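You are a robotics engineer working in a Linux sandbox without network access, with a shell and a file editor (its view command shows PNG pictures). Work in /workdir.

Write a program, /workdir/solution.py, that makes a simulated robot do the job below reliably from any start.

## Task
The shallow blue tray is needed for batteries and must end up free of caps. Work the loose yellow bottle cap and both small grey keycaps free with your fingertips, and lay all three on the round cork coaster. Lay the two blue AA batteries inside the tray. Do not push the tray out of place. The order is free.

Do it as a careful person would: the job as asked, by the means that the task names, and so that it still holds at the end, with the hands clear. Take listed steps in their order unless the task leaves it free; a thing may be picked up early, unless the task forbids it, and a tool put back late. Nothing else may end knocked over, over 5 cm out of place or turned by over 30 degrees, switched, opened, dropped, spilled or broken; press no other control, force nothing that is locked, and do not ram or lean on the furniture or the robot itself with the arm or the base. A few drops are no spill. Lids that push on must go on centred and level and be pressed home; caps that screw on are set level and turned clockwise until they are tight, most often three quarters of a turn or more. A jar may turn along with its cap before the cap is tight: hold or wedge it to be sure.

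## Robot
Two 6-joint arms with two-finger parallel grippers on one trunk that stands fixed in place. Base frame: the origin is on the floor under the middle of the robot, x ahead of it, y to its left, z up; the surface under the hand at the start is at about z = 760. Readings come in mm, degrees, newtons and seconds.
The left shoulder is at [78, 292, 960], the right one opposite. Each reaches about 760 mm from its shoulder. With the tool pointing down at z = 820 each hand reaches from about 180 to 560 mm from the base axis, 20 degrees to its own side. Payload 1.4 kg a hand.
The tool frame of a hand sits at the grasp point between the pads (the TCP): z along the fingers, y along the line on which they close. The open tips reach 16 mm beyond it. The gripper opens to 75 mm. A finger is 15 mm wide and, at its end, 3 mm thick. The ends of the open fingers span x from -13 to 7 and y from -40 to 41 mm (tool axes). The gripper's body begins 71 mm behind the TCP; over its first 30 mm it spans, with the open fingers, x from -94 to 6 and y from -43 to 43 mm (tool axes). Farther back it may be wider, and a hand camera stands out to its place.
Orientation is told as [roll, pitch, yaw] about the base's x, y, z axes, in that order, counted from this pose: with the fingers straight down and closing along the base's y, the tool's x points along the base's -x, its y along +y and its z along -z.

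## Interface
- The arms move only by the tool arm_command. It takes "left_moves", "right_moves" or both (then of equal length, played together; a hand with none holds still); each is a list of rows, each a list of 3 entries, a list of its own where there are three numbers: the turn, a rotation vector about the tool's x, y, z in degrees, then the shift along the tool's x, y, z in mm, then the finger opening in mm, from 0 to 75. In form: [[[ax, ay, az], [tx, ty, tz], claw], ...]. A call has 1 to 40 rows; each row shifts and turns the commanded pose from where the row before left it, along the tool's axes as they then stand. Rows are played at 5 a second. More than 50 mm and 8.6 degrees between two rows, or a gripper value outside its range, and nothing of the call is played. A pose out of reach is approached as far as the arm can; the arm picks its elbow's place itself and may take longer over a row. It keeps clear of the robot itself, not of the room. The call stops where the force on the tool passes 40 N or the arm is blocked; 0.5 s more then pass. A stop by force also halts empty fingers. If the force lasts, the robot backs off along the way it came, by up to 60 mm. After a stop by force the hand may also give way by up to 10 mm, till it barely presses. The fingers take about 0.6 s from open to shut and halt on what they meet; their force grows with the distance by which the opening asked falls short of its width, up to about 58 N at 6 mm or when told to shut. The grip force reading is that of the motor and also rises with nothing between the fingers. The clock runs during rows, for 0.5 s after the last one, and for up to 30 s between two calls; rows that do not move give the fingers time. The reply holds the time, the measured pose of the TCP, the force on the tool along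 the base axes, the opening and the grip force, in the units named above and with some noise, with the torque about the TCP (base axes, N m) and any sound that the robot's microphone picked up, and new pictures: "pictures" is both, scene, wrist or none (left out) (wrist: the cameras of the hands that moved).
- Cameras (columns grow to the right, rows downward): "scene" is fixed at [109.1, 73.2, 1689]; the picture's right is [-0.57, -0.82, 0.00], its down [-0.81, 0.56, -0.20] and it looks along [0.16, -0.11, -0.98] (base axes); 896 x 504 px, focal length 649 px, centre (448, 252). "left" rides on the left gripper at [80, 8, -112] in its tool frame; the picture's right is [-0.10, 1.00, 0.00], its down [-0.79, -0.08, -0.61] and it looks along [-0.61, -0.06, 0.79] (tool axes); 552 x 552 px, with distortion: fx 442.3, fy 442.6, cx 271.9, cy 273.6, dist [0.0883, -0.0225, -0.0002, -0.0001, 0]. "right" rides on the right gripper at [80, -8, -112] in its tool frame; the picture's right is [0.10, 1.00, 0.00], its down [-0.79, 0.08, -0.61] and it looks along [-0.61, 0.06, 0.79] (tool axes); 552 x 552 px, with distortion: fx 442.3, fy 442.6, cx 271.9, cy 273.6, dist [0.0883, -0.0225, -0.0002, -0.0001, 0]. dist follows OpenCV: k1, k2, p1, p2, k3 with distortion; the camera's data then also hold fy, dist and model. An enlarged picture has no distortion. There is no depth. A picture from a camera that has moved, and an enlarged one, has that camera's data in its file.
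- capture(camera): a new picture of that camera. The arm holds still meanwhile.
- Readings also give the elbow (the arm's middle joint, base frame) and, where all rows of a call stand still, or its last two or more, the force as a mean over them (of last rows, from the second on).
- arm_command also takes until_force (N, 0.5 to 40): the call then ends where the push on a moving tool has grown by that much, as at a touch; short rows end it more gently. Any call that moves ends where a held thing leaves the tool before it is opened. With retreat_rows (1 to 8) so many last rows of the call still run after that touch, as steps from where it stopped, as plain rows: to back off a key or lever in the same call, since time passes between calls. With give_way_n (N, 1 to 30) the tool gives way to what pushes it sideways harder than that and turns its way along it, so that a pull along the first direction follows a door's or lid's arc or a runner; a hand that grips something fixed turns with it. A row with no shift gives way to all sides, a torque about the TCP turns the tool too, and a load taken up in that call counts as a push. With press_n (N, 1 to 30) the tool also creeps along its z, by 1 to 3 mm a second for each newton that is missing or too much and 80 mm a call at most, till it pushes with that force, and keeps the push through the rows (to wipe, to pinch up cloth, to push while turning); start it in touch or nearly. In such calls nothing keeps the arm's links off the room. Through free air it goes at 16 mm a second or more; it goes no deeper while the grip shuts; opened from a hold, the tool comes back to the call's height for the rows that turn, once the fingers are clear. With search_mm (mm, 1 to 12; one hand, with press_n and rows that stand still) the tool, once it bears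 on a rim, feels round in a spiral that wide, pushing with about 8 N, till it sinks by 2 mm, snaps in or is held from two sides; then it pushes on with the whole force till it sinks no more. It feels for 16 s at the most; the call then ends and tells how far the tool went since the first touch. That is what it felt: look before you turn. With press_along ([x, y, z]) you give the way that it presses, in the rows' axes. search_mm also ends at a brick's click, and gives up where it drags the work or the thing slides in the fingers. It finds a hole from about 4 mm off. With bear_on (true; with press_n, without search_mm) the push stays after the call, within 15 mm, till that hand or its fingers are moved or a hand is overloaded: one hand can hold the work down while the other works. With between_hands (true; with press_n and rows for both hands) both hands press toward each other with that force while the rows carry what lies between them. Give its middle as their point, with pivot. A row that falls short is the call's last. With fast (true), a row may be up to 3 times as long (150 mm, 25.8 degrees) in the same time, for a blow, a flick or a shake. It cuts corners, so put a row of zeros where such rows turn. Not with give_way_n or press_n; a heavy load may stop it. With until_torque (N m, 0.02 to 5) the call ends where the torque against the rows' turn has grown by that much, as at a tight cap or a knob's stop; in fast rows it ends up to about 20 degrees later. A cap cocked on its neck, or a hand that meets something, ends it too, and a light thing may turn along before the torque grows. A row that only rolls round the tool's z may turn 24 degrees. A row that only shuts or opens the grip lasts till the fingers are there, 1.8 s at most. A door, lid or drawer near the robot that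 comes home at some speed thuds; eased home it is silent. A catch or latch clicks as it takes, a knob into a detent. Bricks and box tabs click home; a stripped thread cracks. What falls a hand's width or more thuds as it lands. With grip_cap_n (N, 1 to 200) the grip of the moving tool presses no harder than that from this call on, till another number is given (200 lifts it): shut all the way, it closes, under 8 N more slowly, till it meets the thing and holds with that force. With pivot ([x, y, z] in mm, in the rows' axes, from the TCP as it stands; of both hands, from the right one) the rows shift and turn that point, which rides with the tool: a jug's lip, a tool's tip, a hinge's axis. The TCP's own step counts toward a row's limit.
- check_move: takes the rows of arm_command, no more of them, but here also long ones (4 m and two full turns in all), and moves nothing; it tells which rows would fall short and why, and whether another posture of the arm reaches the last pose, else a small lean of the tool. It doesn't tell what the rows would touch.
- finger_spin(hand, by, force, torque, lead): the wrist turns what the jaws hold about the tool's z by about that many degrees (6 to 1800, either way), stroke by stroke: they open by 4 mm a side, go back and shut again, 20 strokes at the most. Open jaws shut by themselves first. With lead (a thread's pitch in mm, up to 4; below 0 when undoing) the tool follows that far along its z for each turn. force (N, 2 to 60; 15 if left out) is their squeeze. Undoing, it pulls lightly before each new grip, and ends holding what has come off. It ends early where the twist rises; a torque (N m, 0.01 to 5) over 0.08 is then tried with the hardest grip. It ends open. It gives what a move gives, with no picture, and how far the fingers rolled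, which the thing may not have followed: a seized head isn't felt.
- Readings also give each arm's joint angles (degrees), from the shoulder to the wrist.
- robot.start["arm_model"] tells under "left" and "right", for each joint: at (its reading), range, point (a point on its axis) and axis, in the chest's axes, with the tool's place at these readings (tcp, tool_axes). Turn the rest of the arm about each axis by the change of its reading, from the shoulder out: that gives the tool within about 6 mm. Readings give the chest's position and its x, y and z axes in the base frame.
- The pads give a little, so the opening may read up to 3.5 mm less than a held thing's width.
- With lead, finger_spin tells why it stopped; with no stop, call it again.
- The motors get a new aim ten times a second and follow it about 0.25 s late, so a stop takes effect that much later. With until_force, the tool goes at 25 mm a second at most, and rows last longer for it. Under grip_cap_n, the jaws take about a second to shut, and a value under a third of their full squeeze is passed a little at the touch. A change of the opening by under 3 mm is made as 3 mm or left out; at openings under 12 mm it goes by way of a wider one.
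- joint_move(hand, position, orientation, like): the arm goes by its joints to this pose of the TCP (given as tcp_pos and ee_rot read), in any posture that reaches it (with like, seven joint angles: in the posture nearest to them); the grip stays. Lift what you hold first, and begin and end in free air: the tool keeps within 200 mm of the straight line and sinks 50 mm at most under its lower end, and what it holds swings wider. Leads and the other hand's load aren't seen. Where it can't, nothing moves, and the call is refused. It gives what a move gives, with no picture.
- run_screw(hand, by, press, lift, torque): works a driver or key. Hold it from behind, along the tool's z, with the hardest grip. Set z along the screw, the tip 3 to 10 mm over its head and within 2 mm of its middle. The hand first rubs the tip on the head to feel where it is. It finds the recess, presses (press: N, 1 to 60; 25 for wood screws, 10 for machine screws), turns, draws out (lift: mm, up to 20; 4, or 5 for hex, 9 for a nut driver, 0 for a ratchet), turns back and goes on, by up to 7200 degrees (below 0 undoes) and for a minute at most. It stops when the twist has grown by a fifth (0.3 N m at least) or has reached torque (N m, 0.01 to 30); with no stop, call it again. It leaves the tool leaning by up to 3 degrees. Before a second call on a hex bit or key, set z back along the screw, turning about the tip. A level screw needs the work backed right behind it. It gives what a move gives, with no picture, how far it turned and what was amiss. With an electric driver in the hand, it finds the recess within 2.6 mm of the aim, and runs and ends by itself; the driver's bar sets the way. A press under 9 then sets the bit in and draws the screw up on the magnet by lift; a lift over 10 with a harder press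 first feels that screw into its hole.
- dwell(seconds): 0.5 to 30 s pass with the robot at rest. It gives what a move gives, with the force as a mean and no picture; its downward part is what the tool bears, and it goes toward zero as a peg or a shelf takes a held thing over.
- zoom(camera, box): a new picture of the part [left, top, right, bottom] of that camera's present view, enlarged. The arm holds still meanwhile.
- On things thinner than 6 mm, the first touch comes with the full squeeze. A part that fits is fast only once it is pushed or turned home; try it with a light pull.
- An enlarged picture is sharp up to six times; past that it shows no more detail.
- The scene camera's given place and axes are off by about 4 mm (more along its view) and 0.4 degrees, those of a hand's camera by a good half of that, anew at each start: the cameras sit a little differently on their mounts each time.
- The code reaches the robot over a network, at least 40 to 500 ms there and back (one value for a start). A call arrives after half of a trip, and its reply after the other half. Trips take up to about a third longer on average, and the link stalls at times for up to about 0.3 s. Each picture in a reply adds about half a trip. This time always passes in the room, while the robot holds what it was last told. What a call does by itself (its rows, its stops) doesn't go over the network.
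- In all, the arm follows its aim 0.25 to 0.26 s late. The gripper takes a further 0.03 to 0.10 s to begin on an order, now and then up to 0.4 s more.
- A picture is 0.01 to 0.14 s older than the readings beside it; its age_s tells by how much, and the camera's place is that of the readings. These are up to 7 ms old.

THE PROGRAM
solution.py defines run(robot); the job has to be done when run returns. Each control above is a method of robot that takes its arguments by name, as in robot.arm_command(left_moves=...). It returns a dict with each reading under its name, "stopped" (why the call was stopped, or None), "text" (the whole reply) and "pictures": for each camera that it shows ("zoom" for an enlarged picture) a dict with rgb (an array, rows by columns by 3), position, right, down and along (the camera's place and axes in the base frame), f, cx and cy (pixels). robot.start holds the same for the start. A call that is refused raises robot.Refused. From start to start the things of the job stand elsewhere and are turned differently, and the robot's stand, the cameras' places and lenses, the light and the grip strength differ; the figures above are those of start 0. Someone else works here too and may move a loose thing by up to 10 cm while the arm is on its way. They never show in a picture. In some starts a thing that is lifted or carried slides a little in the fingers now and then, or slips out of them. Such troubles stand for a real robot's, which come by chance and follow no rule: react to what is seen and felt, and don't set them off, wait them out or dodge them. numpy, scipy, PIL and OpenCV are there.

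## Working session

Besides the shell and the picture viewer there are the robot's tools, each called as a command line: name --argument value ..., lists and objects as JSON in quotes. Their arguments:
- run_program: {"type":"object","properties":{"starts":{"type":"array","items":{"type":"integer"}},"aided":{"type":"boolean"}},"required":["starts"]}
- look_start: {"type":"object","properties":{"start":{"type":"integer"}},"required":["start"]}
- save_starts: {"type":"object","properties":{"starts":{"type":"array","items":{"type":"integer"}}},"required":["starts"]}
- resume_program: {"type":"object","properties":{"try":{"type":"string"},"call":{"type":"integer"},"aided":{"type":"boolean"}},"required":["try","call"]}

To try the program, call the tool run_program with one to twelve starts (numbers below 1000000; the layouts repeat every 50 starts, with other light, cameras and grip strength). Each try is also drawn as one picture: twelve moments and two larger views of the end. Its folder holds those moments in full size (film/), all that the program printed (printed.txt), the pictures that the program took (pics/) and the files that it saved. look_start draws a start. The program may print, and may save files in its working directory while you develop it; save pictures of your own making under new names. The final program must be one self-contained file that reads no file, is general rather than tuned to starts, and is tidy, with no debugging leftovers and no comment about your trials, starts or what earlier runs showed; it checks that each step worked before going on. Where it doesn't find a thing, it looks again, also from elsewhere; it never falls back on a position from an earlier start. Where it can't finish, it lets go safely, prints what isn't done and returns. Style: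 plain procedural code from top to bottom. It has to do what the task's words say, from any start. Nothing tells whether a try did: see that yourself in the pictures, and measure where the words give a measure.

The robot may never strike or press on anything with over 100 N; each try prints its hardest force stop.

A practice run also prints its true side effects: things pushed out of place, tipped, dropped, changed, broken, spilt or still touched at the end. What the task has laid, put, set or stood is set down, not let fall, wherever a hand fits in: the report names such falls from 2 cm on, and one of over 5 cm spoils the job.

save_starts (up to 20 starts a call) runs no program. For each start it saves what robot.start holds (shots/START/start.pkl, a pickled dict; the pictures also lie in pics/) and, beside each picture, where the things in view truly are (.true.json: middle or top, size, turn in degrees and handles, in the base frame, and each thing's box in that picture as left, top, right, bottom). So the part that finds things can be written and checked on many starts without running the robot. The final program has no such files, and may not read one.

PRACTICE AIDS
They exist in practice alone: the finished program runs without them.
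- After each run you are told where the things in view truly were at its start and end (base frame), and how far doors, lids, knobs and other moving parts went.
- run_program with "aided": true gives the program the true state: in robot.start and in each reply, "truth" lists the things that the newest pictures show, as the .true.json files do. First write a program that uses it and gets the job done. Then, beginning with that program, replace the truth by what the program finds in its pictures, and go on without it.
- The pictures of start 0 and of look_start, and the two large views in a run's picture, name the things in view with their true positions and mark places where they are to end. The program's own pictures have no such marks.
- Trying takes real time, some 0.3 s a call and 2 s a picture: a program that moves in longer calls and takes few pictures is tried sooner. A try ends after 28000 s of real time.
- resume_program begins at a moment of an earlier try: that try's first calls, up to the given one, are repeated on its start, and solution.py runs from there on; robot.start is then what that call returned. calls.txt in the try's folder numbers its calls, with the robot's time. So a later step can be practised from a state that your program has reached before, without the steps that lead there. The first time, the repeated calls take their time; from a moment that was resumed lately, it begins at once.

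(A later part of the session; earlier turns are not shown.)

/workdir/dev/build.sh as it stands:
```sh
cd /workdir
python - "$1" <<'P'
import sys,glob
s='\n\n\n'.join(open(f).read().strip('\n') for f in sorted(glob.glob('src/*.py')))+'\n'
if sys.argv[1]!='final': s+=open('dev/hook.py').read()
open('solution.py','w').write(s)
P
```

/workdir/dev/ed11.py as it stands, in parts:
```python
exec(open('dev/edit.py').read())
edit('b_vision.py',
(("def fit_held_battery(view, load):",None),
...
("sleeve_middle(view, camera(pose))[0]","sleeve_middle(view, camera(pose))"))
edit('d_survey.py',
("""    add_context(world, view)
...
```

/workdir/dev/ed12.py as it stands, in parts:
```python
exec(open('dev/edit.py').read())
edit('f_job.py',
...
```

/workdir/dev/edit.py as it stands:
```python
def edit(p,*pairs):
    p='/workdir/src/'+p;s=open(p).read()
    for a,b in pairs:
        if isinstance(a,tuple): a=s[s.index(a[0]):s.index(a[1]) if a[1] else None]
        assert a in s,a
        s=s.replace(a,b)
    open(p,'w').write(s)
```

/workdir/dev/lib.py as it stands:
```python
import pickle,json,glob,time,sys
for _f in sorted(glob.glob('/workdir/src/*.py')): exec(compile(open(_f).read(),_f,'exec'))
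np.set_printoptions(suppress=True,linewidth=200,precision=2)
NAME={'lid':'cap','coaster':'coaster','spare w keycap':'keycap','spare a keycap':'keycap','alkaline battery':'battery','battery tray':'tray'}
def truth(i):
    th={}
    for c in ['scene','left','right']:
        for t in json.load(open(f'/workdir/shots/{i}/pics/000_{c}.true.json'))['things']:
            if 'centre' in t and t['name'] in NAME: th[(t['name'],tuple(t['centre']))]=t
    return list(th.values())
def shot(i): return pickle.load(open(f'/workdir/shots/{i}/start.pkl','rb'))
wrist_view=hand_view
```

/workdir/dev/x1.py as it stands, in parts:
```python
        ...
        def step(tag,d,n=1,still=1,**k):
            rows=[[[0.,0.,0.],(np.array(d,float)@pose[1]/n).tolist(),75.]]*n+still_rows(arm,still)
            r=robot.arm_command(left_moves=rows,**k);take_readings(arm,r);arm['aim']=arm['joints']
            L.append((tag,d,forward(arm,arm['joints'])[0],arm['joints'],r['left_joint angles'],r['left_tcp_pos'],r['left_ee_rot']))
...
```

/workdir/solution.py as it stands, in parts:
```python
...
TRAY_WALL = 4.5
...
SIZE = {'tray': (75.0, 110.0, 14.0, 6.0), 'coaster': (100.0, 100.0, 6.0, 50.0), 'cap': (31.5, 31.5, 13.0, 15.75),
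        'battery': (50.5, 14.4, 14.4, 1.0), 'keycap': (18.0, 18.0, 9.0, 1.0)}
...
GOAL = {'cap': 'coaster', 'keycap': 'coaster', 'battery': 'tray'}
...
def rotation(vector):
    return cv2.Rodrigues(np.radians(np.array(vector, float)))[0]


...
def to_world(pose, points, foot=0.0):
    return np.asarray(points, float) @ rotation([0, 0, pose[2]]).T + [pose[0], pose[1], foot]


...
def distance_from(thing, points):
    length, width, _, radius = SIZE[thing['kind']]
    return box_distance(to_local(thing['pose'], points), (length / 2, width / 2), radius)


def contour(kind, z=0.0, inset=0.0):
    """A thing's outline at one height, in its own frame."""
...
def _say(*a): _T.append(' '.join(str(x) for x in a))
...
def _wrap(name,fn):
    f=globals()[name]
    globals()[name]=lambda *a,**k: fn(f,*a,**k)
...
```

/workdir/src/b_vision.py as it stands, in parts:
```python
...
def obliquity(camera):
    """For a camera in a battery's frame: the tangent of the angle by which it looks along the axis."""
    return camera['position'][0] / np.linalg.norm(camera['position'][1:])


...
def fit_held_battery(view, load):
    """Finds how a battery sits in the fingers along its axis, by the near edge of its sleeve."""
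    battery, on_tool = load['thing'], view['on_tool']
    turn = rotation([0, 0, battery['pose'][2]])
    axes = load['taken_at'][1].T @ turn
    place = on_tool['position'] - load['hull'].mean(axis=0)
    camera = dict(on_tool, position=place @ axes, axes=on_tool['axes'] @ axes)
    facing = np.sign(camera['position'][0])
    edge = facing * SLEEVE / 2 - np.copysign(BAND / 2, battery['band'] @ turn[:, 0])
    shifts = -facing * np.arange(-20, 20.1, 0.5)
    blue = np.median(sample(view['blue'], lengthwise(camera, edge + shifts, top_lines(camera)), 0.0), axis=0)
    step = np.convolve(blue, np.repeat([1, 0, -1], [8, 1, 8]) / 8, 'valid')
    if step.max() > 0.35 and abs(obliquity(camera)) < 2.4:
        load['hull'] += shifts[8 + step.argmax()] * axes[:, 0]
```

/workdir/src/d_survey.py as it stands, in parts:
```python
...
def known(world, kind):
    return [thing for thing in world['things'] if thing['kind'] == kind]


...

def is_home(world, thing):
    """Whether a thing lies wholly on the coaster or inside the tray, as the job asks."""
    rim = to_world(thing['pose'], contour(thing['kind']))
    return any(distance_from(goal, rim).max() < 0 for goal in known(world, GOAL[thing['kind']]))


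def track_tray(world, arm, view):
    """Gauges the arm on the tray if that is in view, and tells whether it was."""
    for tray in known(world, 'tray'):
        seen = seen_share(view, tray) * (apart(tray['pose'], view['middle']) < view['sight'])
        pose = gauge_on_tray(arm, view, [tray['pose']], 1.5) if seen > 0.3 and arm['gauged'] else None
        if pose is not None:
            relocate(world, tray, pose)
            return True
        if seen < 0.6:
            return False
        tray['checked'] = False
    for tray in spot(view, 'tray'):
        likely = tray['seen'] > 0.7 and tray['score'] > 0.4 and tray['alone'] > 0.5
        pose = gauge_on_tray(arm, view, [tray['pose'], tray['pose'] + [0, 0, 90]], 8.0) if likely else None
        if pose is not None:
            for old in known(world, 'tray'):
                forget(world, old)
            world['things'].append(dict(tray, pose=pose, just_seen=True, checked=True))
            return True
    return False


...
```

```bash
cd /workdir; python dev/sm.py '023*' | cut -c1-700
```

```text
023:114 V29 | capl5 g31.2/11.6 r31.2/14.9 i | keyl5 g16.8/5.2 r16.8/8.8 i | keyl19 g15.1/8.2 r14.4/11.3 i | batr26 g13.4/1.4 r13.4/9.7 i | batr19 g13.7/-0.7 r13.4/8.8 i i
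023:200 V30 | capl12 g30.8/9.9 r30.8/12.8 i | keyl5 g16.3/6.5 r16.0/9.0 i i | keyl19 g15.6/7.4 r15.6/9.7 i | batr19 g13.7/-0.3 r13.7/6.7 i | batr12 g13.7/-1.0 r13.7/7.8 i i
023:201 V31 | capl5 g31.0/10.2 r31.0/14.0 i | keyl5 g15.0/8.0 r15.0/11.1 i | keyl19 g15.8/6.5 r15.8/10.4 i | batr26 X@22 | batr26 g13.4/0.0 r13.4/6.3 i | batr12 g13.6/-0.9 r13.6/9.6 i i
023:202 V29 | capl12 g31.0/7.3 r31.0/9.9 i | keyl12 g16.0/7.2 r16.0/10.8 i | keyl5 g16.0/6.6 r16.0/9.1 i | batr5 g13.8/-1.0 r13.8/9.2 i | batr5 g13.8/-1.0 r13.8/7.0 i i
023:203 V30 | capl5 g31.1/5.9 r31.0/8.9 i | keyl19 g15.9/6.6 r15.9/9.0 i | keyl5 g16.8/5.3 r16.7/9.0 i | batr5 g13.6/-0.1 r13.6/6.8 i | batr5 g13.9/-0.5 r13.8/6.3 i i
023:205 V32 | capl33 g31.1/9.5 r31.1/13.9 i | keyl33 g14.7/9.2 r24.1/9.1 g16.8/5.6 r16.8/8.4 i | keyl26 X@18 | keyl26 g16.4/5.7 r16.4/9.8 i | batr19 g13.6/-0.5 r13.6/8.2 i | batr12 X@27 | batr12 g13.6/-0.8 r13.6/9.9 i i tray@16[1, -3, 0]
023:206 V30 | capl26 g30.8/9.3 r30.8/12.3 i | keyl19 g14.5/9.3 r24.1/10.1 g15.4/7.7 r15.4/11.8 i | keyl12 g14.8/8.8 r24.9/8.8 g14.5/9.7 r14.5/12.7 i | batr5 g13.8/-0.6 r13.8/7.4 i | batr5 g13.7/-1.2 r13.7/7.6 i i
023:207 V32 | capl26 g31.1/10.5 r30.8/13.7 i | keyl19 g16.8/5.3 r16.8/9.8 i | keyl26 g14.7/9.0 r24.5/9.8 g15.7/7.1 r15.7/11.2 i | batr26 X@21 | batr26 g13.3/-0.7 i r13.3/9.0 i | batr19 g13.6/-1.2 r13.6/6.2 i i
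023:208 V30 | capl5 g31.1/9.5 r30.9/12.4 i | keyl19 g16.6/5.6 r16.6/10.1 i | keyl5 g14.7/9.1 r24.8/9.4 g16.4/5.8 r16.4/10.2 i | batr5 g13.9/-0.4 r13.9/8.0 i | batr5 g13.7/-1.5 r13.7/8.3 i i
023:209 V31 | capl5 g31.0/10.0 r30.8/13.5 i | keyl5 g14.8/8.6 r25.0/9.5 g15.5/7.3 r15.5/10.2 i | keyl19 X@16 | keyl26 X@18 | keyl5 g14.9/7.9 r24.1/8.1 g15.8/6.2 r15.8/10.3 i | batr12 g13.7/1.0 r13.7/8.0 i | batr5 g13.7/-0.3 r13.7/10.2 i i 
    w k: @0[415,78,768] @18[386,68,768] @22[346,266,770]
```

```bash
cd /workdir; export OMP_NUM_THREADS=1 OPENBLAS_NUM_THREADS=1; f(){ grep -E "^ V($2) " runs/023_start$1/dev.txt | cut -c1-170; echo; }; f 201 '2[0-3]'; f 205 '1[6-9]|2[5-8]'; f 207 '2[0-1]'; f 209 '1[5-8]'; awk '/V23 /,/V26 /' runs/023_start207/dev.txt | cut -c1-110 | tail -22; cat > dev/fault2.py <<'E'

def _f2(f,view,load):
    f(view,load);seen=_S.setdefault('loads',[])
    if not any(l is load for l in seen): seen.append(load)
    n=[l is load for l in seen].index(True);rng=np.random.default_rng(int(abs(_S['seed'])))
    which=rng.integers(2);sign=rng.choice([-1,1])
    if n==which:
        load['hull']+=sign*rng.uniform(13,18)*(load['taken_at'][1].T@rotation([0,0,load['thing']['pose'][2]]))[:,0];_say('   !! SHIFT')
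_wrap('fit_held_battery',_f2)
def _r2(f,robot):
    _S['seed']=np.sum(robot.start['left_tcp_pos'])*10;f(robot)
_wrap('run',_r2)
E
bash dev/build.sh dev; cat dev/fault2.py >> solution.py
```

```text
 V20 l - coa[325,135,0]* tra[452,49,0] bat[388,-47,-87] bat[390,-199,-84] cap[314,153,0]* key[314,113,44]*
 V21 l G coa[324,136,0]* tra[450,48,-1]* bat[386,-48,-88] bat[388,-200,-84] cap[313,154,0] key[313,114,43]* key[347,138,56]*
 V22 r G coa[310,145,-1] tra[436,55,-1]* bat[366,-33,-88]* bat[371,-192,-84] cap[300,163,-1] key[299,123,42] key[333,146,56]
 V23 r G coa[311,146,-1] tra[436,56,-1]* bat[366,-33,-88]* bat[371,-191,-85] cap[301,163,-1] key[300,124,42] key[334,147,56]

 V16 l - tra[505,-51,0] key[491,-23,-1] coa[379,77,0]* bat[455,-312,-55] bat[513,-211,26] cap[374,93,0]*
 V17 l - tra[505,-51,0] key[488,-25,6]* coa[377,79,0]* bat[455,-312,-55] bat[513,-211,26] cap[372,95,0]* key[388,61,52]*
 V18 l G tra[504,-55,-1]* key[490,-26,-2]* coa[377,75,-1] bat[451,-316,-55] bat[511,-216,26] cap[372,91,-1] key[388,57,51]
 V19 l G tra[506,-54,0]* key[491,-25,-1]* coa[378,76,0] bat[454,-315,-55] bat[513,-214,26] cap[373,93,0] key[389,59,51]
 V25 r G tra[508,-53,0]* coa[379,80,0] bat[515,-214,26] cap[374,96,0] key[390,63,-38] key[364,62,-4]
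 V26 r G tra[509,-56,-1]* coa[381,78,0] bat[516,-216,26] cap[376,94,0] key[392,61,-38] key[366,60,-4] bat[509,-36,-1]*
 V27 r - tra[509,-56,-1] coa[381,78,0] bat[514,-211,15]* cap[376,94,0] key[392,61,-38] key[366,60,-4] bat[509,-36,-1]
 V28 r - tra[509,-56,-1] coa[381,78,0] bat[513,-209,15]* cap[376,94,0] key[392,61,-38] key[366,60,-4] bat[509,-36,-1]

 V20 l - tra[513,-1,0] bat[506,-124,-26] coa[443,239,0]* bat[321,-233,-70] cap[428,259,0]* key[462,243,-10]* key[431,220,52]*
 V21 r - tra[513,-1,0] bat[487,-123,-10]* coa[443,239,0] bat[321,-233,-70] cap[428,259,0] key[462,243,-10] key[431,220,52]

 V15 l - tra[389,51,0] bat[359,-63,-81] key[405,79,83] bat[292,-13,-61] coa[344,290,0]* cap[336,310,0]* key[365,291,-2]*
 V16 l G tra[390,50,0]* bat[360,-64,-81] key[406,78,2]* bat[293,-14,-61] coa[346,289,0] cap[337,309,0] key[367,290,-2]
 V17 l G tra[389,50,0]* bat[359,-64,-81] key[405,78,-1]* bat[292,-14,-61] coa[344,289,0] cap[335,309,0] key[365,290,-2]
 V18 l G tra[390,51,0]* bat[359,-63,-81] key[376,69,-3]* bat[292,-13,-61] coa[344,290,0] cap[336,310,0] key[365,291,-2]

 V23 r - tra[513,-1,0] bat[485,-123,-10]* coa[443,239,0] bat[321,-233,-70] cap[428,259,0] key[462,243,-10] key
  105 t229 move r [ 481.3 -121.9  797.9] err [ 0.1 -0.6 -1.1] F [4.7, 2.0, -0.3] w 26.2
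  106 t230 move r [ 481.3 -121.9  793.9] err [-0.4 -0.6 -0.7] F [3.2, 1.7, 0.2] w 26.2
  107 t232 move r [ 481.3 -121.9  787.9] err [ 1.6 -0.3  2.1] F [-4.2, -1.5, 1.6] w 26.2
  108 t233 move r [ 481.3 -121.9  783.9] err [-0.6 -0.2 -0.6] F [-2.2, -1.4, 0.9] w 26.2
  109 t235 move r [ 481.3 -121.9  780.9] err [0.6 1.4 0.8] F [-4.2, -2.7, 0.9] w 26.2
  110 t236 move r [ 481.3 -121.9  777.9] err [ 1. -0.  1.] F [-0.3, 0.3, 2.2] w 26.2
  111 t238 move r [ 481.3 -121.9  774.9] err [-0.1  0.2  1. ] F [-0.3, -0.4, 2.1] w 26.2
  112 t239 move r [ 481.3 -121.9  771.9] err [-0.2  0.4  3.8] F [1.0, 1.0, 4.7] w 26.6
  fingers 0.0 -> 13.3 11.6 shift [0.4 0.3 0.6] tips -0.7
  114 t244 move r [ 481.5 -121.3  802.3] err [-0.6 -1.1 -1. ] F [0.5, 0.1, -2.5] w 13.3
< take True
> lay
  115 t248 move r [509.6  21.2 810.5] err [-0.6 -0.2  2. ] F [-9.9, -9.8, 0.4] w 13.6
 V24 r G coa[443,239,0] bat[321,-233,-70] cap[428,259,0] key[462,243,-10] key[431,220,52] tra[494,3,-1]*
> inspect tray
  117 t252 move r [494.2 -13.5 837.3] err [-2.8 -1.  -4. ] F [5.7, 3.8, -1.1] w 13.3
 V25 r G coa[445,238,0] bat[320,-234,-71] cap[430,258,0] key[463,241,-11] key[432,218,52] tra[495,1,-1]*
< inspect None
  119 t257 move r [489.6  22.9 810.5] err [3.7 3.5 5.4] F [-2.0, -3.4, 1.3] w 13.3
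 V26 r G coa[443,240,0] bat[318,-231,-71] cap[428,260,0] key[462,244,-11] key[431,220,52] tra[493,3,-1]*
```

run_program --starts '[210,211,212,213]' --aided true

```text
start 210: the program ran to its end; ended at 439 s after 241 calls; force stops 0; side effects: none; picture: runs/024_start210/film.png
truly, at the start (base frame, mm): lid middle [400.0, -75.0, 770.0], turned 180.0 degrees; coaster middle [303.0, 156.0, 763.0], turned 13.0 degrees; spare w keycap middle [415.0, -22.0, 768.0], turned 180.0 degrees; spare a keycap middle [385.0, -22.0, 768.0], turned 180.0 degrees; alkaline battery middle [449.0, -298.0, 767.0], turned -148.0 degrees; battery tray top [400.0, -50.0, 763.0], turned 180.0 degrees; alkaline battery middle [316.0, -75.0, 767.0], turned 49.0 degrees; battery tray middle [400.0, -50.0, 767.0], turned 180.0 degrees; teal memory stick middle [514.0, -160.0, 764.0], turned -108.0 degrees; remote dim key middle [532.0, -288.0, 771.0], slid to -0.0 (shut 0.0, open 2.0); remote colour key middle [545.0, -257.0, 771.0], slid to -0.0 (shut 0.0, open 2.0); light strip remote middle [540.0, -255.0, 765.0], turned 180.0 degrees; orange memory stick middle [522.0, -123.0, 764.0], turned -76.0 degrees; remote power key middle [557.0, -226.0, 771.0], slid to -0.0 (shut 0.0, open 2.0); mobile phone middle [565.0, -13.0, 764.0], turned -156.0 degrees; wireless charging pad middle [672.0, -200.0, 764.0], turned 180.0 degrees
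truly, at the end (base frame, mm): lid middle [292.0, 177.0, 772.0], turned -120.0 degrees; coaster middle [303.0, 156.0, 763.0], turned 13.0 degrees; spare w keycap middle [294.0, 135.0, 770.0], turned 152.0 degrees; spare a keycap middle [326.0, 156.0, 770.0], turned 151.0 degrees; alkaline battery middle [401.0, -72.0, 771.0], turned 180.0 degrees; battery tray top [400.0, -50.0, 763.0], turned -180.0 degrees; alkaline battery middle [401.0, -28.0, 771.0], turned 0.0 degrees; remote dim key middle [532.0, -288.0, 771.0], slid to -0.0 (shut 0.0, open 2.0); light strip remote middle [540.0, -255.0, 765.0], turned 180.0 degrees; remote colour key middle [545.0, -257.0, 771.0], slid to -0.0 (shut 0.0, open 2.0); battery tray middle [400.0, -50.0, 767.0], turned -180.0 degrees; teal memory stick middle [514.0, -160.0, 764.0], turned -108.0 degrees; remote power key middle [557.0, -226.0, 771.0], slid to -0.0 (shut 0.0, open 2.0); orange memory stick middle [522.0, -123.0, 764.0], turned -76.0 degrees
truly, parts that move: remote dim key slides from 0 (shut) to 2 (open) mm: -0 at the start, -0 to -0 on the way, -0 at the end; remote colour key slides from 0 (shut) to 2 (open) mm: -0 at the start, -0 to -0 on the way, -0 at the end; remote power key slides from 0 (shut) to 2 (open) mm: -0 at the start, -0 to -0 on the way, -0 at the end
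Done.

start 211: the program ran to its end; ended at 417 s after 239 calls; force stops 0; side effects: none; picture: runs/024_start211/film.png
truly, at the start (base frame, mm): lid middle [450.0, -25.0, 770.0], turned 180.0 degrees; coaster middle [327.0, 90.0, 763.0], turned 68.0 degrees; spare w keycap middle [465.0, 28.0, 768.0], turned 180.0 degrees; spare a keycap middle [435.0, 28.0, 768.0], turned 180.0 degrees; alkaline battery middle [484.0, -262.0, 767.0], turned 70.0 degrees; battery tray top [450.0, 0.0, 763.0], turned 180.0 degrees; alkaline battery middle [411.0, -98.0, 767.0], turned 136.0 degrees; battery tray middle [450.0, 0.0, 767.0], turned 180.0 degrees; teal memory stick middle [564.0, -110.0, 764.0], turned -108.0 degrees; orange memory stick middle [572.0, -73.0, 764.0], turned -76.0 degrees; remote dim key middle [582.0, -238.0, 771.0], slid to -0.0 (shut 0.0, open 2.0); light strip remote middle [590.0, -205.0, 765.0], turned 180.0 degrees; remote colour key middle [595.0, -207.0, 771.0], slid to -0.0 (shut 0.0, open 2.0); remote power key middle [607.0, -177.0, 771.0], slid to -0.0 (shut 0.0, open 2.0); mobile phone middle [615.0, 37.0, 764.0], turned -156.0 degrees
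truly, at the end (base frame, mm): lid middle [319.0, 107.0, 772.0], turned -127.0 degrees; coaster middle [327.0, 90.0, 763.0], turned 68.0 degrees; spare w keycap middle [313.0, 71.0, 770.0], turned 171.0 degrees; spare a keycap middle [337.0, 70.0, 770.0], turned 140.0 degrees; alkaline battery middle [450.0, 21.0, 771.0], turned 0.0 degrees; battery tray top [450.0, 0.0, 763.0], turned 180.0 degrees; alkaline battery middle [450.0, -22.0, 771.0], turned 180.0 degrees; remote dim key middle [582.0, -238.0, 771.0], slid to -0.0 (shut 0.0, open 2.0); light strip remote middle [590.0, -205.0, 765.0], turned 180.0 degrees; remote colour key middle [595.0, -207.0, 771.0], slid to -0.0 (shut 0.0, open 2.0); battery tray middle [450.0, 0.0, 767.0], turned 180.0 degrees; teal memory stick middle [564.0, -110.0, 764.0], turned -108.0 degrees
truly, parts that move: remote dim key slides from 0 (shut) to 2 (open) mm: -0 at the start, -0 to -0 on the way, -0 at the end; remote colour key slides from 0 (shut) to 2 (open) mm: -0 at the start, -0 to -0 on the way, -0 at the end; remote power key slides from 0 (shut) to 2 (open) mm: -0 at the start, -0 to -0 on the way, -0 at the end
Done.

start 212: the program ran to its end; ended at 276 s after 159 calls; force stops 0; side effects: none; picture: runs/024_start212/film.png
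truly, at the start (base frame, mm): lid middle [450.0, 25.0, 770.0], turned -180.0 degrees; coaster middle [426.0, 266.0, 763.0], turned 97.0 degrees; spare w keycap middle [465.0, 78.0, 768.0], turned -180.0 degrees; spare a keycap middle [435.0, 78.0, 768.0], turned -180.0 degrees; alkaline battery middle [446.0, -72.0, 767.0], turned 112.0 degrees; battery tray top [450.0, 50.0, 763.0], turned -180.0 degrees; alkaline battery middle [374.0, -145.0, 767.0], turned 130.0 degrees; battery tray middle [450.0, 50.0, 767.0], turned -180.0 degrees; teal memory stick middle [564.0, -60.0, 764.0], turned -108.0 degrees; mobile phone middle [615.0, 87.0, 764.0], turned -156.0 degrees; orange memory stick middle [572.0, -22.0, 764.0], turned -76.0 degrees; remote dim key middle [582.0, -187.0, 771.0], slid to -0.0 (shut 0.0, open 2.0); light strip remote middle [590.0, -155.0, 765.0], turned -180.0 degrees; remote colour key middle [595.0, -157.0, 771.0], slid to -0.0 (shut 0.0, open 2.0); remote power key middle [607.0, -126.0, 771.0], slid to -0.0 (shut 0.0, open 2.0)
truly, at the end (base frame, mm): lid middle [412.0, 287.0, 772.0], turned -91.0 degrees; coaster middle [426.0, 266.0, 763.0], turned 97.0 degrees; spare w keycap middle [414.0, 248.0, 770.0], turned 176.0 degrees; spare a keycap middle [447.0, 268.0, 770.0], turned 173.0 degrees; alkaline battery middle [440.0, 75.0, 776.0], turned 180.0 degrees; battery tray top [450.0, 50.0, 763.0], turned 180.0 degrees; alkaline battery middle [448.0, 24.0, 771.0], turned 180.0 degrees; battery tray middle [450.0, 50.0, 767.0], turned 180.0 degrees; remote dim key middle [582.0, -187.0, 771.0], slid to -0.0 (shut 0.0, open 2.0); light strip remote middle [590.0, -155.0, 765.0], turned -180.0 degrees; remote colour key middle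 [595.0, -157.0, 771.0], slid to -0.0 (shut 0.0, open 2.0); spare drive middle [610.0, -442.0, 763.0], turned 22.0 degrees
truly, parts that move: remote dim key slides from 0 (shut) to 2 (open) mm: -0 at the start, -0 to -0 on the way, -0 at the end; remote colour key slides from 0 (shut) to 2 (open) mm: -0 at the start, -0 to -0 on the way, -0 at the end; remote power key slides from 0 (shut) to 2 (open) mm: -0 at the start, -0 to -0 on the way, -0 at the end
Done.

start 213: the program ran to its end; ended at 311 s after 214 calls; force stops 0; side effects: none; picture: runs/024_start213/film.png
truly, at the start (base frame, mm): lid middle [400.0, -25.0, 770.0], turned 180.0 degrees; coaster middle [283.0, 175.0, 763.0], turned 74.0 degrees; spare w keycap middle [415.0, 28.0, 768.0], turned 180.0 degrees; spare a keycap middle [385.0, 28.0, 768.0], turned 180.0 degrees; alkaline battery middle [462.0, -182.0, 767.0], turned 1.0 degrees; battery tray top [400.0, 0.0, 763.0], turned 180.0 degrees; alkaline battery middle [311.0, -173.0, 767.0], turned -121.0 degrees; battery tray middle [400.0, 0.0, 767.0], turned 180.0 degrees; mobile phone middle [565.0, 37.0, 764.0], turned -156.0 degrees; orange memory stick middle [522.0, -73.0, 764.0], turned -76.0 degrees; teal memory stick middle [514.0, -110.0, 764.0], turned -108.0 degrees; remote dim key middle [532.0, -238.0, 771.0], slid to -0.0 (shut 0.0, open 2.0); light strip remote middle [540.0, -205.0, 765.0], turned 180.0 degrees; remote colour key middle [545.0, -207.0, 771.0], slid to -0.0 (shut 0.0, open 2.0); remote power key middle [557.0, -176.0, 771.0], slid to -0.0 (shut 0.0, open 2.0); sponge middle [700.0, 5.0, 776.0]
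truly, at the end (base frame, mm): lid middle [272.0, 196.0, 772.0], turned -119.0 degrees; coaster middle [283.0, 175.0, 763.0], turned 74.0 degrees; spare w keycap middle [274.0, 155.0, 770.0], turned 151.0 degrees; spare a keycap middle [306.0, 174.0, 770.0], turned 151.0 degrees; alkaline battery middle [400.0, 25.0, 771.0], turned 1.0 degrees; battery tray top [400.0, 0.0, 763.0], turned 180.0 degrees; alkaline battery middle [390.0, -23.0, 776.0], turned -180.0 degrees; remote dim key middle [532.0, -238.0, 771.0], slid to -0.0 (shut 0.0, open 2.0); light strip remote middle [540.0, -205.0, 765.0], turned 180.0 degrees; remote colour key middle [545.0, -207.0, 771.0], slid to -0.0 (shut 0.0, open 2.0); remote power key middle [557.0, -176.0, 771.0], slid to -0.0 (shut 0.0, open 2.0); teal memory stick middle [514.0, -110.0, 764.0], turned -108.0 degrees; battery tray middle [400.0, 0.0, 767.0], turned 180.0 degrees; spare drive middle [559.0, -493.0, 763.0], turned 22.0 degrees; orange memory stick middle [522.0, -73.0, 764.0], turned -76.0 degrees
truly, parts that move: remote dim key slides from 0 (shut) to 2 (open) mm: -0 at the start, -0 to -0 on the way, -0 at the end; remote colour key slides from 0 (shut) to 2 (open) mm: -0 at the start, -0 to -0 on the way, -0 at the end; remote power key slides from 0 (shut) to 2 (open) mm: -0 at the start, -0 to -0 on the way, -0 at the end
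Done.
```

```bash
cd /workdir; python dev/sm.py '024*' | cut -c1-700
```

```text
024:210 V45 | capl12 g30.8/12.3 r30.8/15.6 i | keyl5 g13.7/10.9 r24.2/11.2 g14.8/9.5 r14.8/12.9 i i | keyl19 g14.4/9.6 r25.0/11.3 g16.0/8.0 r16.0/11.7 i | batr5 g13.7/0.6 r13.7/7.8 i | batr5 g13.7/-0.6 STOP@27(SHIFT) STOP@28(SHIFT) r13.7/14.1 i | batr26r-15 X@32 | batr40 X@34 i i i | batr40r8 X@38 i | batr33 g14.0/7.6 r14.0/8.9 i i i
024:211 V49 i | capl19 g31.1/8.5 r31.1/12.0 i | keyl5 g15.7/7.1 r15.7/10.6 i | keyl19 g14.6/9.3 r25.3/9.4 g14.8/9.0 r14.1/12.0 i | batr12 g13.7/-0.7 STOP@24(SHIFT) STOP@25(SHIFT) STOP@26(SHIFT) STOP@27(SHIFT) STOP@28(SHIFT) i STOP@29(SHIFT) STOP@30(SHIFT) i STOP@31(SHIFT) STOP@32(SHIFT) i STOP@33(SHIFT) STOP@34(SHIFT) i STOP@35(SHIFT) LAYX@36 r13.4/7.1 i Lbat | batr12 g13.6/0.9 r13.6/5.7 i | batr5 g13.7/-1.0 r13.7/6.2 i i 
    bat: @0[484,-262,767] @0[411,-98,767] @37[413,-95,767] @44[450,21,771] @48[450,-22,771]
024:212 V31 | capl5 g31.1/9.4 r30.9/12.4 i | keyl5 g15.8/7.1 r15.8/10.5 i | keyl19 g16.0/7.2 r15.8/10.5 i | batr19 g13.6/-0.1 STOP@22(SHIFT) i STOP@23(SHIFT) STOP@24(SHIFT) r13.4/8.9 i | batr12 g13.8/-1.0 r13.8/7.9 i i
024:213 V37 | capl5 g31.0/11.8 r31.0/15.4 i | keyl12 g15.5/7.4 r15.5/10.2 i | keyl5 g15.5/7.7 r15.5/10.9 i | batr5 g13.9/-1.5 r13.9/8.9 i | batr5 g13.9/-0.6 STOP@27(SHIFT) STOP@28(SHIFT) r13.9/13.0 i i | batr5 g13.9/7.8 r13.9/8.1 i i
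```

```bash
cd /workdir; export OMP_NUM_THREADS=1 OPENBLAS_NUM_THREADS=1; g(){ sed -e 's/cap\[[^]]*\][*?]*//' -e 's/key\[[^]]*\][*?]*//g' -e 's/coa\[[^]]*\][*?]*//' | cut -c1-120; }; awk '/V29 /,0' runs/024_start213/dev.txt | grep -E '^ V|fingers|take ' | g;  awk '/V25 /,0' runs/024_start212/dev.txt | grep -E '^ V' | g; awk '/V29 /,/V42 /' runs/024_start210/dev.txt | grep -E '^ V|take |!!' | g; python dev/show.py 024_start213:{30,32,33,34} 024_start210:{32,34} | cut -c1-150
```

```text
 V29 r G tra[405,2,0]*     bat[405,29,5]?
  fingers 21.4 -> 21.8 0.1 shift [ 2.5  1.5 -0.4] tips 13.0
 V30 r G tra[405,2,0]*     bat[406,28,1]* bat[405,-19,0]?
 V31 r G tra[406,0,0]*     bat[406,25,5]* bat[406,-21,0]?
 V32 r G tra[406,0,0]*     bat[406,25,2]* bat[392,-17,-9]*
> take battery right yaw -9 lean 5 open 26.4 merit 5.8
 V33 r G tra[405,2,0]*     bat[405,28,2]* bat[392,-19,-5]*
 V34 r G tra[405,0,0]*     bat[405,27,2]* bat[393,-20,-5]*
  fingers 0.0 -> 13.9 10.4 shift [-0.5 -0.5  0.1] tips 7.8
< take True
 V35 r G tra[405,0,0]*     bat[405,26,7]*
  fingers 21.4 -> 20.8 0.0 shift [ 0.5 -0.3  0.3] tips 8.1
 V36 r G tra[405,1,0]*     bat[404,26,5]* bat[398,-22,-3]*
 V37 l - tra[405,1,0]     bat[404,26,5] bat[398,-22,-3]
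 V25 r G  bat[362,-140,-49]    tra[438,57,0]*
 V26 r G  bat[364,-141,-49]    tra[440,56,0]* bat[434,82,-7]*
 V27 r -  bat[362,-142,-49]*    tra[440,56,0] bat[434,82,-7]
 V28 r -  bat[360,-140,-49]*    tra[440,56,0] bat[434,82,-7]
 V29 r G     tra[436,57,0]* bat[429,82,-6]*
 V30 r G     tra[438,56,0]* bat[431,83,-9]* bat[437,30,0]*
 V31 l -     tra[438,56,0] bat[431,83,-9] bat[437,30,0]
 V29 r G tra[396,-48,0]*     bat[396,-26,-1]*
 V30 r G tra[394,-47,0]*     bat[394,-24,1]* bat[381,-68,0]?
 V31 r G tra[397,-46,0]*     bat[397,-24,0]* bat[416,-66,7]*
> take battery right yaw 7 lean 26r-15 open 26.4 merit 3.0
 V32 r G tra[396,-47,0]*     bat[396,-25,1]* bat[414,-71,-1]*
< take False
> take battery right yaw -1 lean 40 open 26.4 merit 4.8
 V33 r G tra[396,-49,0]*     bat[397,-27,0] bat[415,-72,-1]*
 V34 r G tra[395,-47,0]*     bat[396,-25,1]? bat[405,-74,7]*
< take False
 V35 r G tra[396,-48,0]*     bat[396,-25,0]* bat[406,-74,7]
 V36 l - tra[396,-48,0]     bat[396,-25,0] bat[406,-74,7]?
 V37 l G tra[392,-49,-1]*     bat[393,-27,-1] bat[412,-75,-6]*
> take battery right yaw -6 lean 40r8 open 26.4 merit 2.8
 V38 r G tra[394,-48,0]*     bat[395,-25,0] bat[415,-74,-6]?
< take False
 V39 r G tra[395,-50,0]*     bat[395,-28,0]* bat[414,-72,3]*
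> take battery right yaw 3 lean 33 open 24.4 merit 3.5
 V40 r G tra[394,-49,0]*     bat[394,-27,0]* bat[412,-72,0]*
 V41 r G tra[394,-48,0]*     bat[394,-26,0]? bat[411,-72,2]*
< take True
 V42 r G tra[394,-49,0]*     bat[394,-27,0]?
024_start213:30 bat[406, 28, 1] q0.59 s0.59 a0.96 v1.00
024_start213:32 bat[392, -17, -9] q0.78 s0.88 a0.98 v1.00; bat[406, 25, 2] q0.74 s0.65 a0.85 v1.00; key[387, 27, 75] q0.57 s0.61 a0.88 v1.00
024_start213:33 bat[405, 28, 2] q0.72 s0.46 a0.95 v1.00; bat[392, -19, -5] q0.56 s0.64 a0.98 v1.00
024_start213:34 bat[405, 27, 2] q0.65 s0.37 a0.84 v1.00; bat[393, -20, -5] q0.59 s0.57 a0.76 v1.00
024_start210:32 bat[396, -25, 1] q0.90 s0.68 a0.95 v1.00; bat[414, -71, -1] q0.55 s0.62 a0.73 v0.88
024_start210:34 bat[405, -74, 7] q0.45 s0.41 a0.90 v1.00; key[473, -69, 12] q0.67 s0.65 a0.71 v1.00; key[493, -152, -12] q0.50 s0.49 a0.94 v1.00; key[
```

View /workdir/dev/v.png

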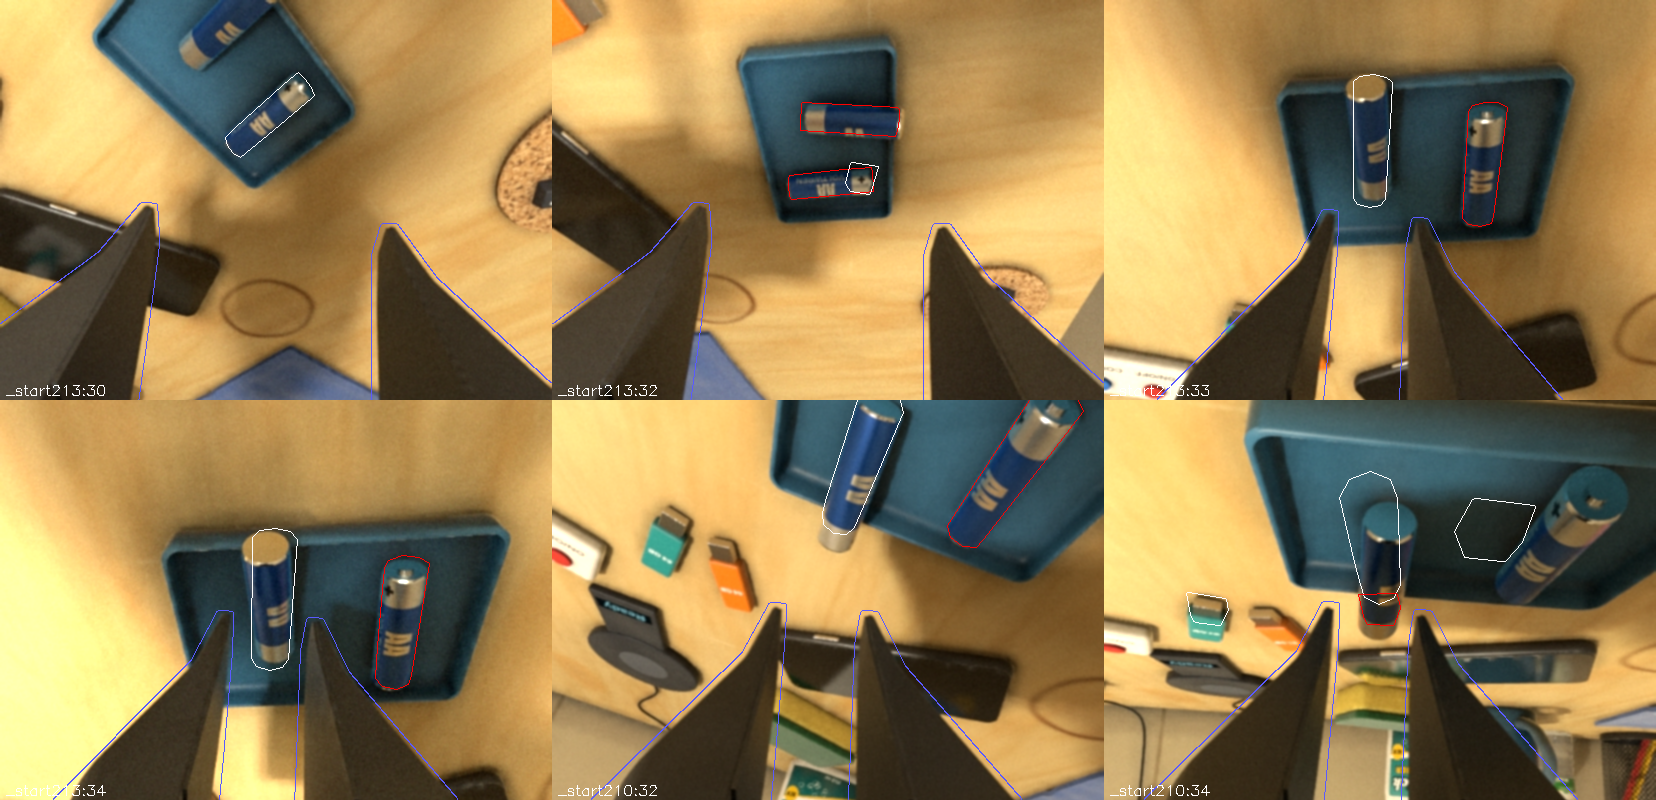

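```bash
cd /workdir; export OMP_NUM_THREADS=1 OPENBLAS_NUM_THREADS=1; cat > dev/ed13.py <<'E'
exec(open('dev/edit.py').read())
edit('d_survey.py',
(('def is_home(world, thing):','def track_tray('),
'''def is_home(world, thing):
    """Whether a thing lies wholly on the coaster, or inside the tray with both its ends well clear of the wall."""
    rim = contour(thing['kind'])
    if thing['kind'] == 'battery':
        rim = np.vstack([rim, np.outer([-1, 1], [SIZE['battery'][0] / 2 + TRAY_WALL + 2.5, 0, 0])])
    return any(distance_from(goal, to_world(thing['pose'], rim)).max() < 0 for goal in known(world, GOAL[thing['kind']]))


'''))
edit('b_vision.py',
('''    """Finds how a battery sits in the fingers along its axis, by the near edge of its sleeve."""''',
'''    """Finds how a battery sits in the fingers along its axis, by the near edge of its sleeve.

    That holds only for one that is level, as from the desk, and is not seen end on.
    """'''),
("if step.max() > 0.35 and abs(obliquity(camera)) < 2.4:","if step.max() > 0.35 and battery['rests_on'] == 'desk' and abs(obliquity(camera)) < 2.4:"))
E
python dev/ed13.py; sed -i "s/    if n==which:/    if n==which and not load.get('sh'):\n        load['sh']=1;globals()['fit_held_battery']=lambda v,l:None if l is load else _f2(f,v,l)/" dev/fault2.py; cat dev/fault2.py; bash dev/build.sh dev; cat dev/fault2.py >> solution.py
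```

```text
def _f2(f,view,load):
    f(view,load);seen=_S.setdefault('loads',[])
    if not any(l is load for l in seen): seen.append(load)
    n=[l is load for l in seen].index(True);rng=np.random.default_rng(int(abs(_S['seed'])))
    which=rng.integers(2);sign=rng.choice([-1,1])
    if n==which and not load.get('sh'):
        load['sh']=1;globals()['fit_held_battery']=lambda v,l:None if l is load else _f2(f,v,l)
        load['hull']+=sign*rng.uniform(13,18)*(load['taken_at'][1].T@rotation([0,0,load['thing']['pose'][2]]))[:,0];_say('   !! SHIFT')
_wrap('fit_held_battery',_f2)
def _r2(f,robot):
    _S['seed']=np.sum(robot.start['left_tcp_pos'])*10;f(robot)
_wrap('run',_r2)
```

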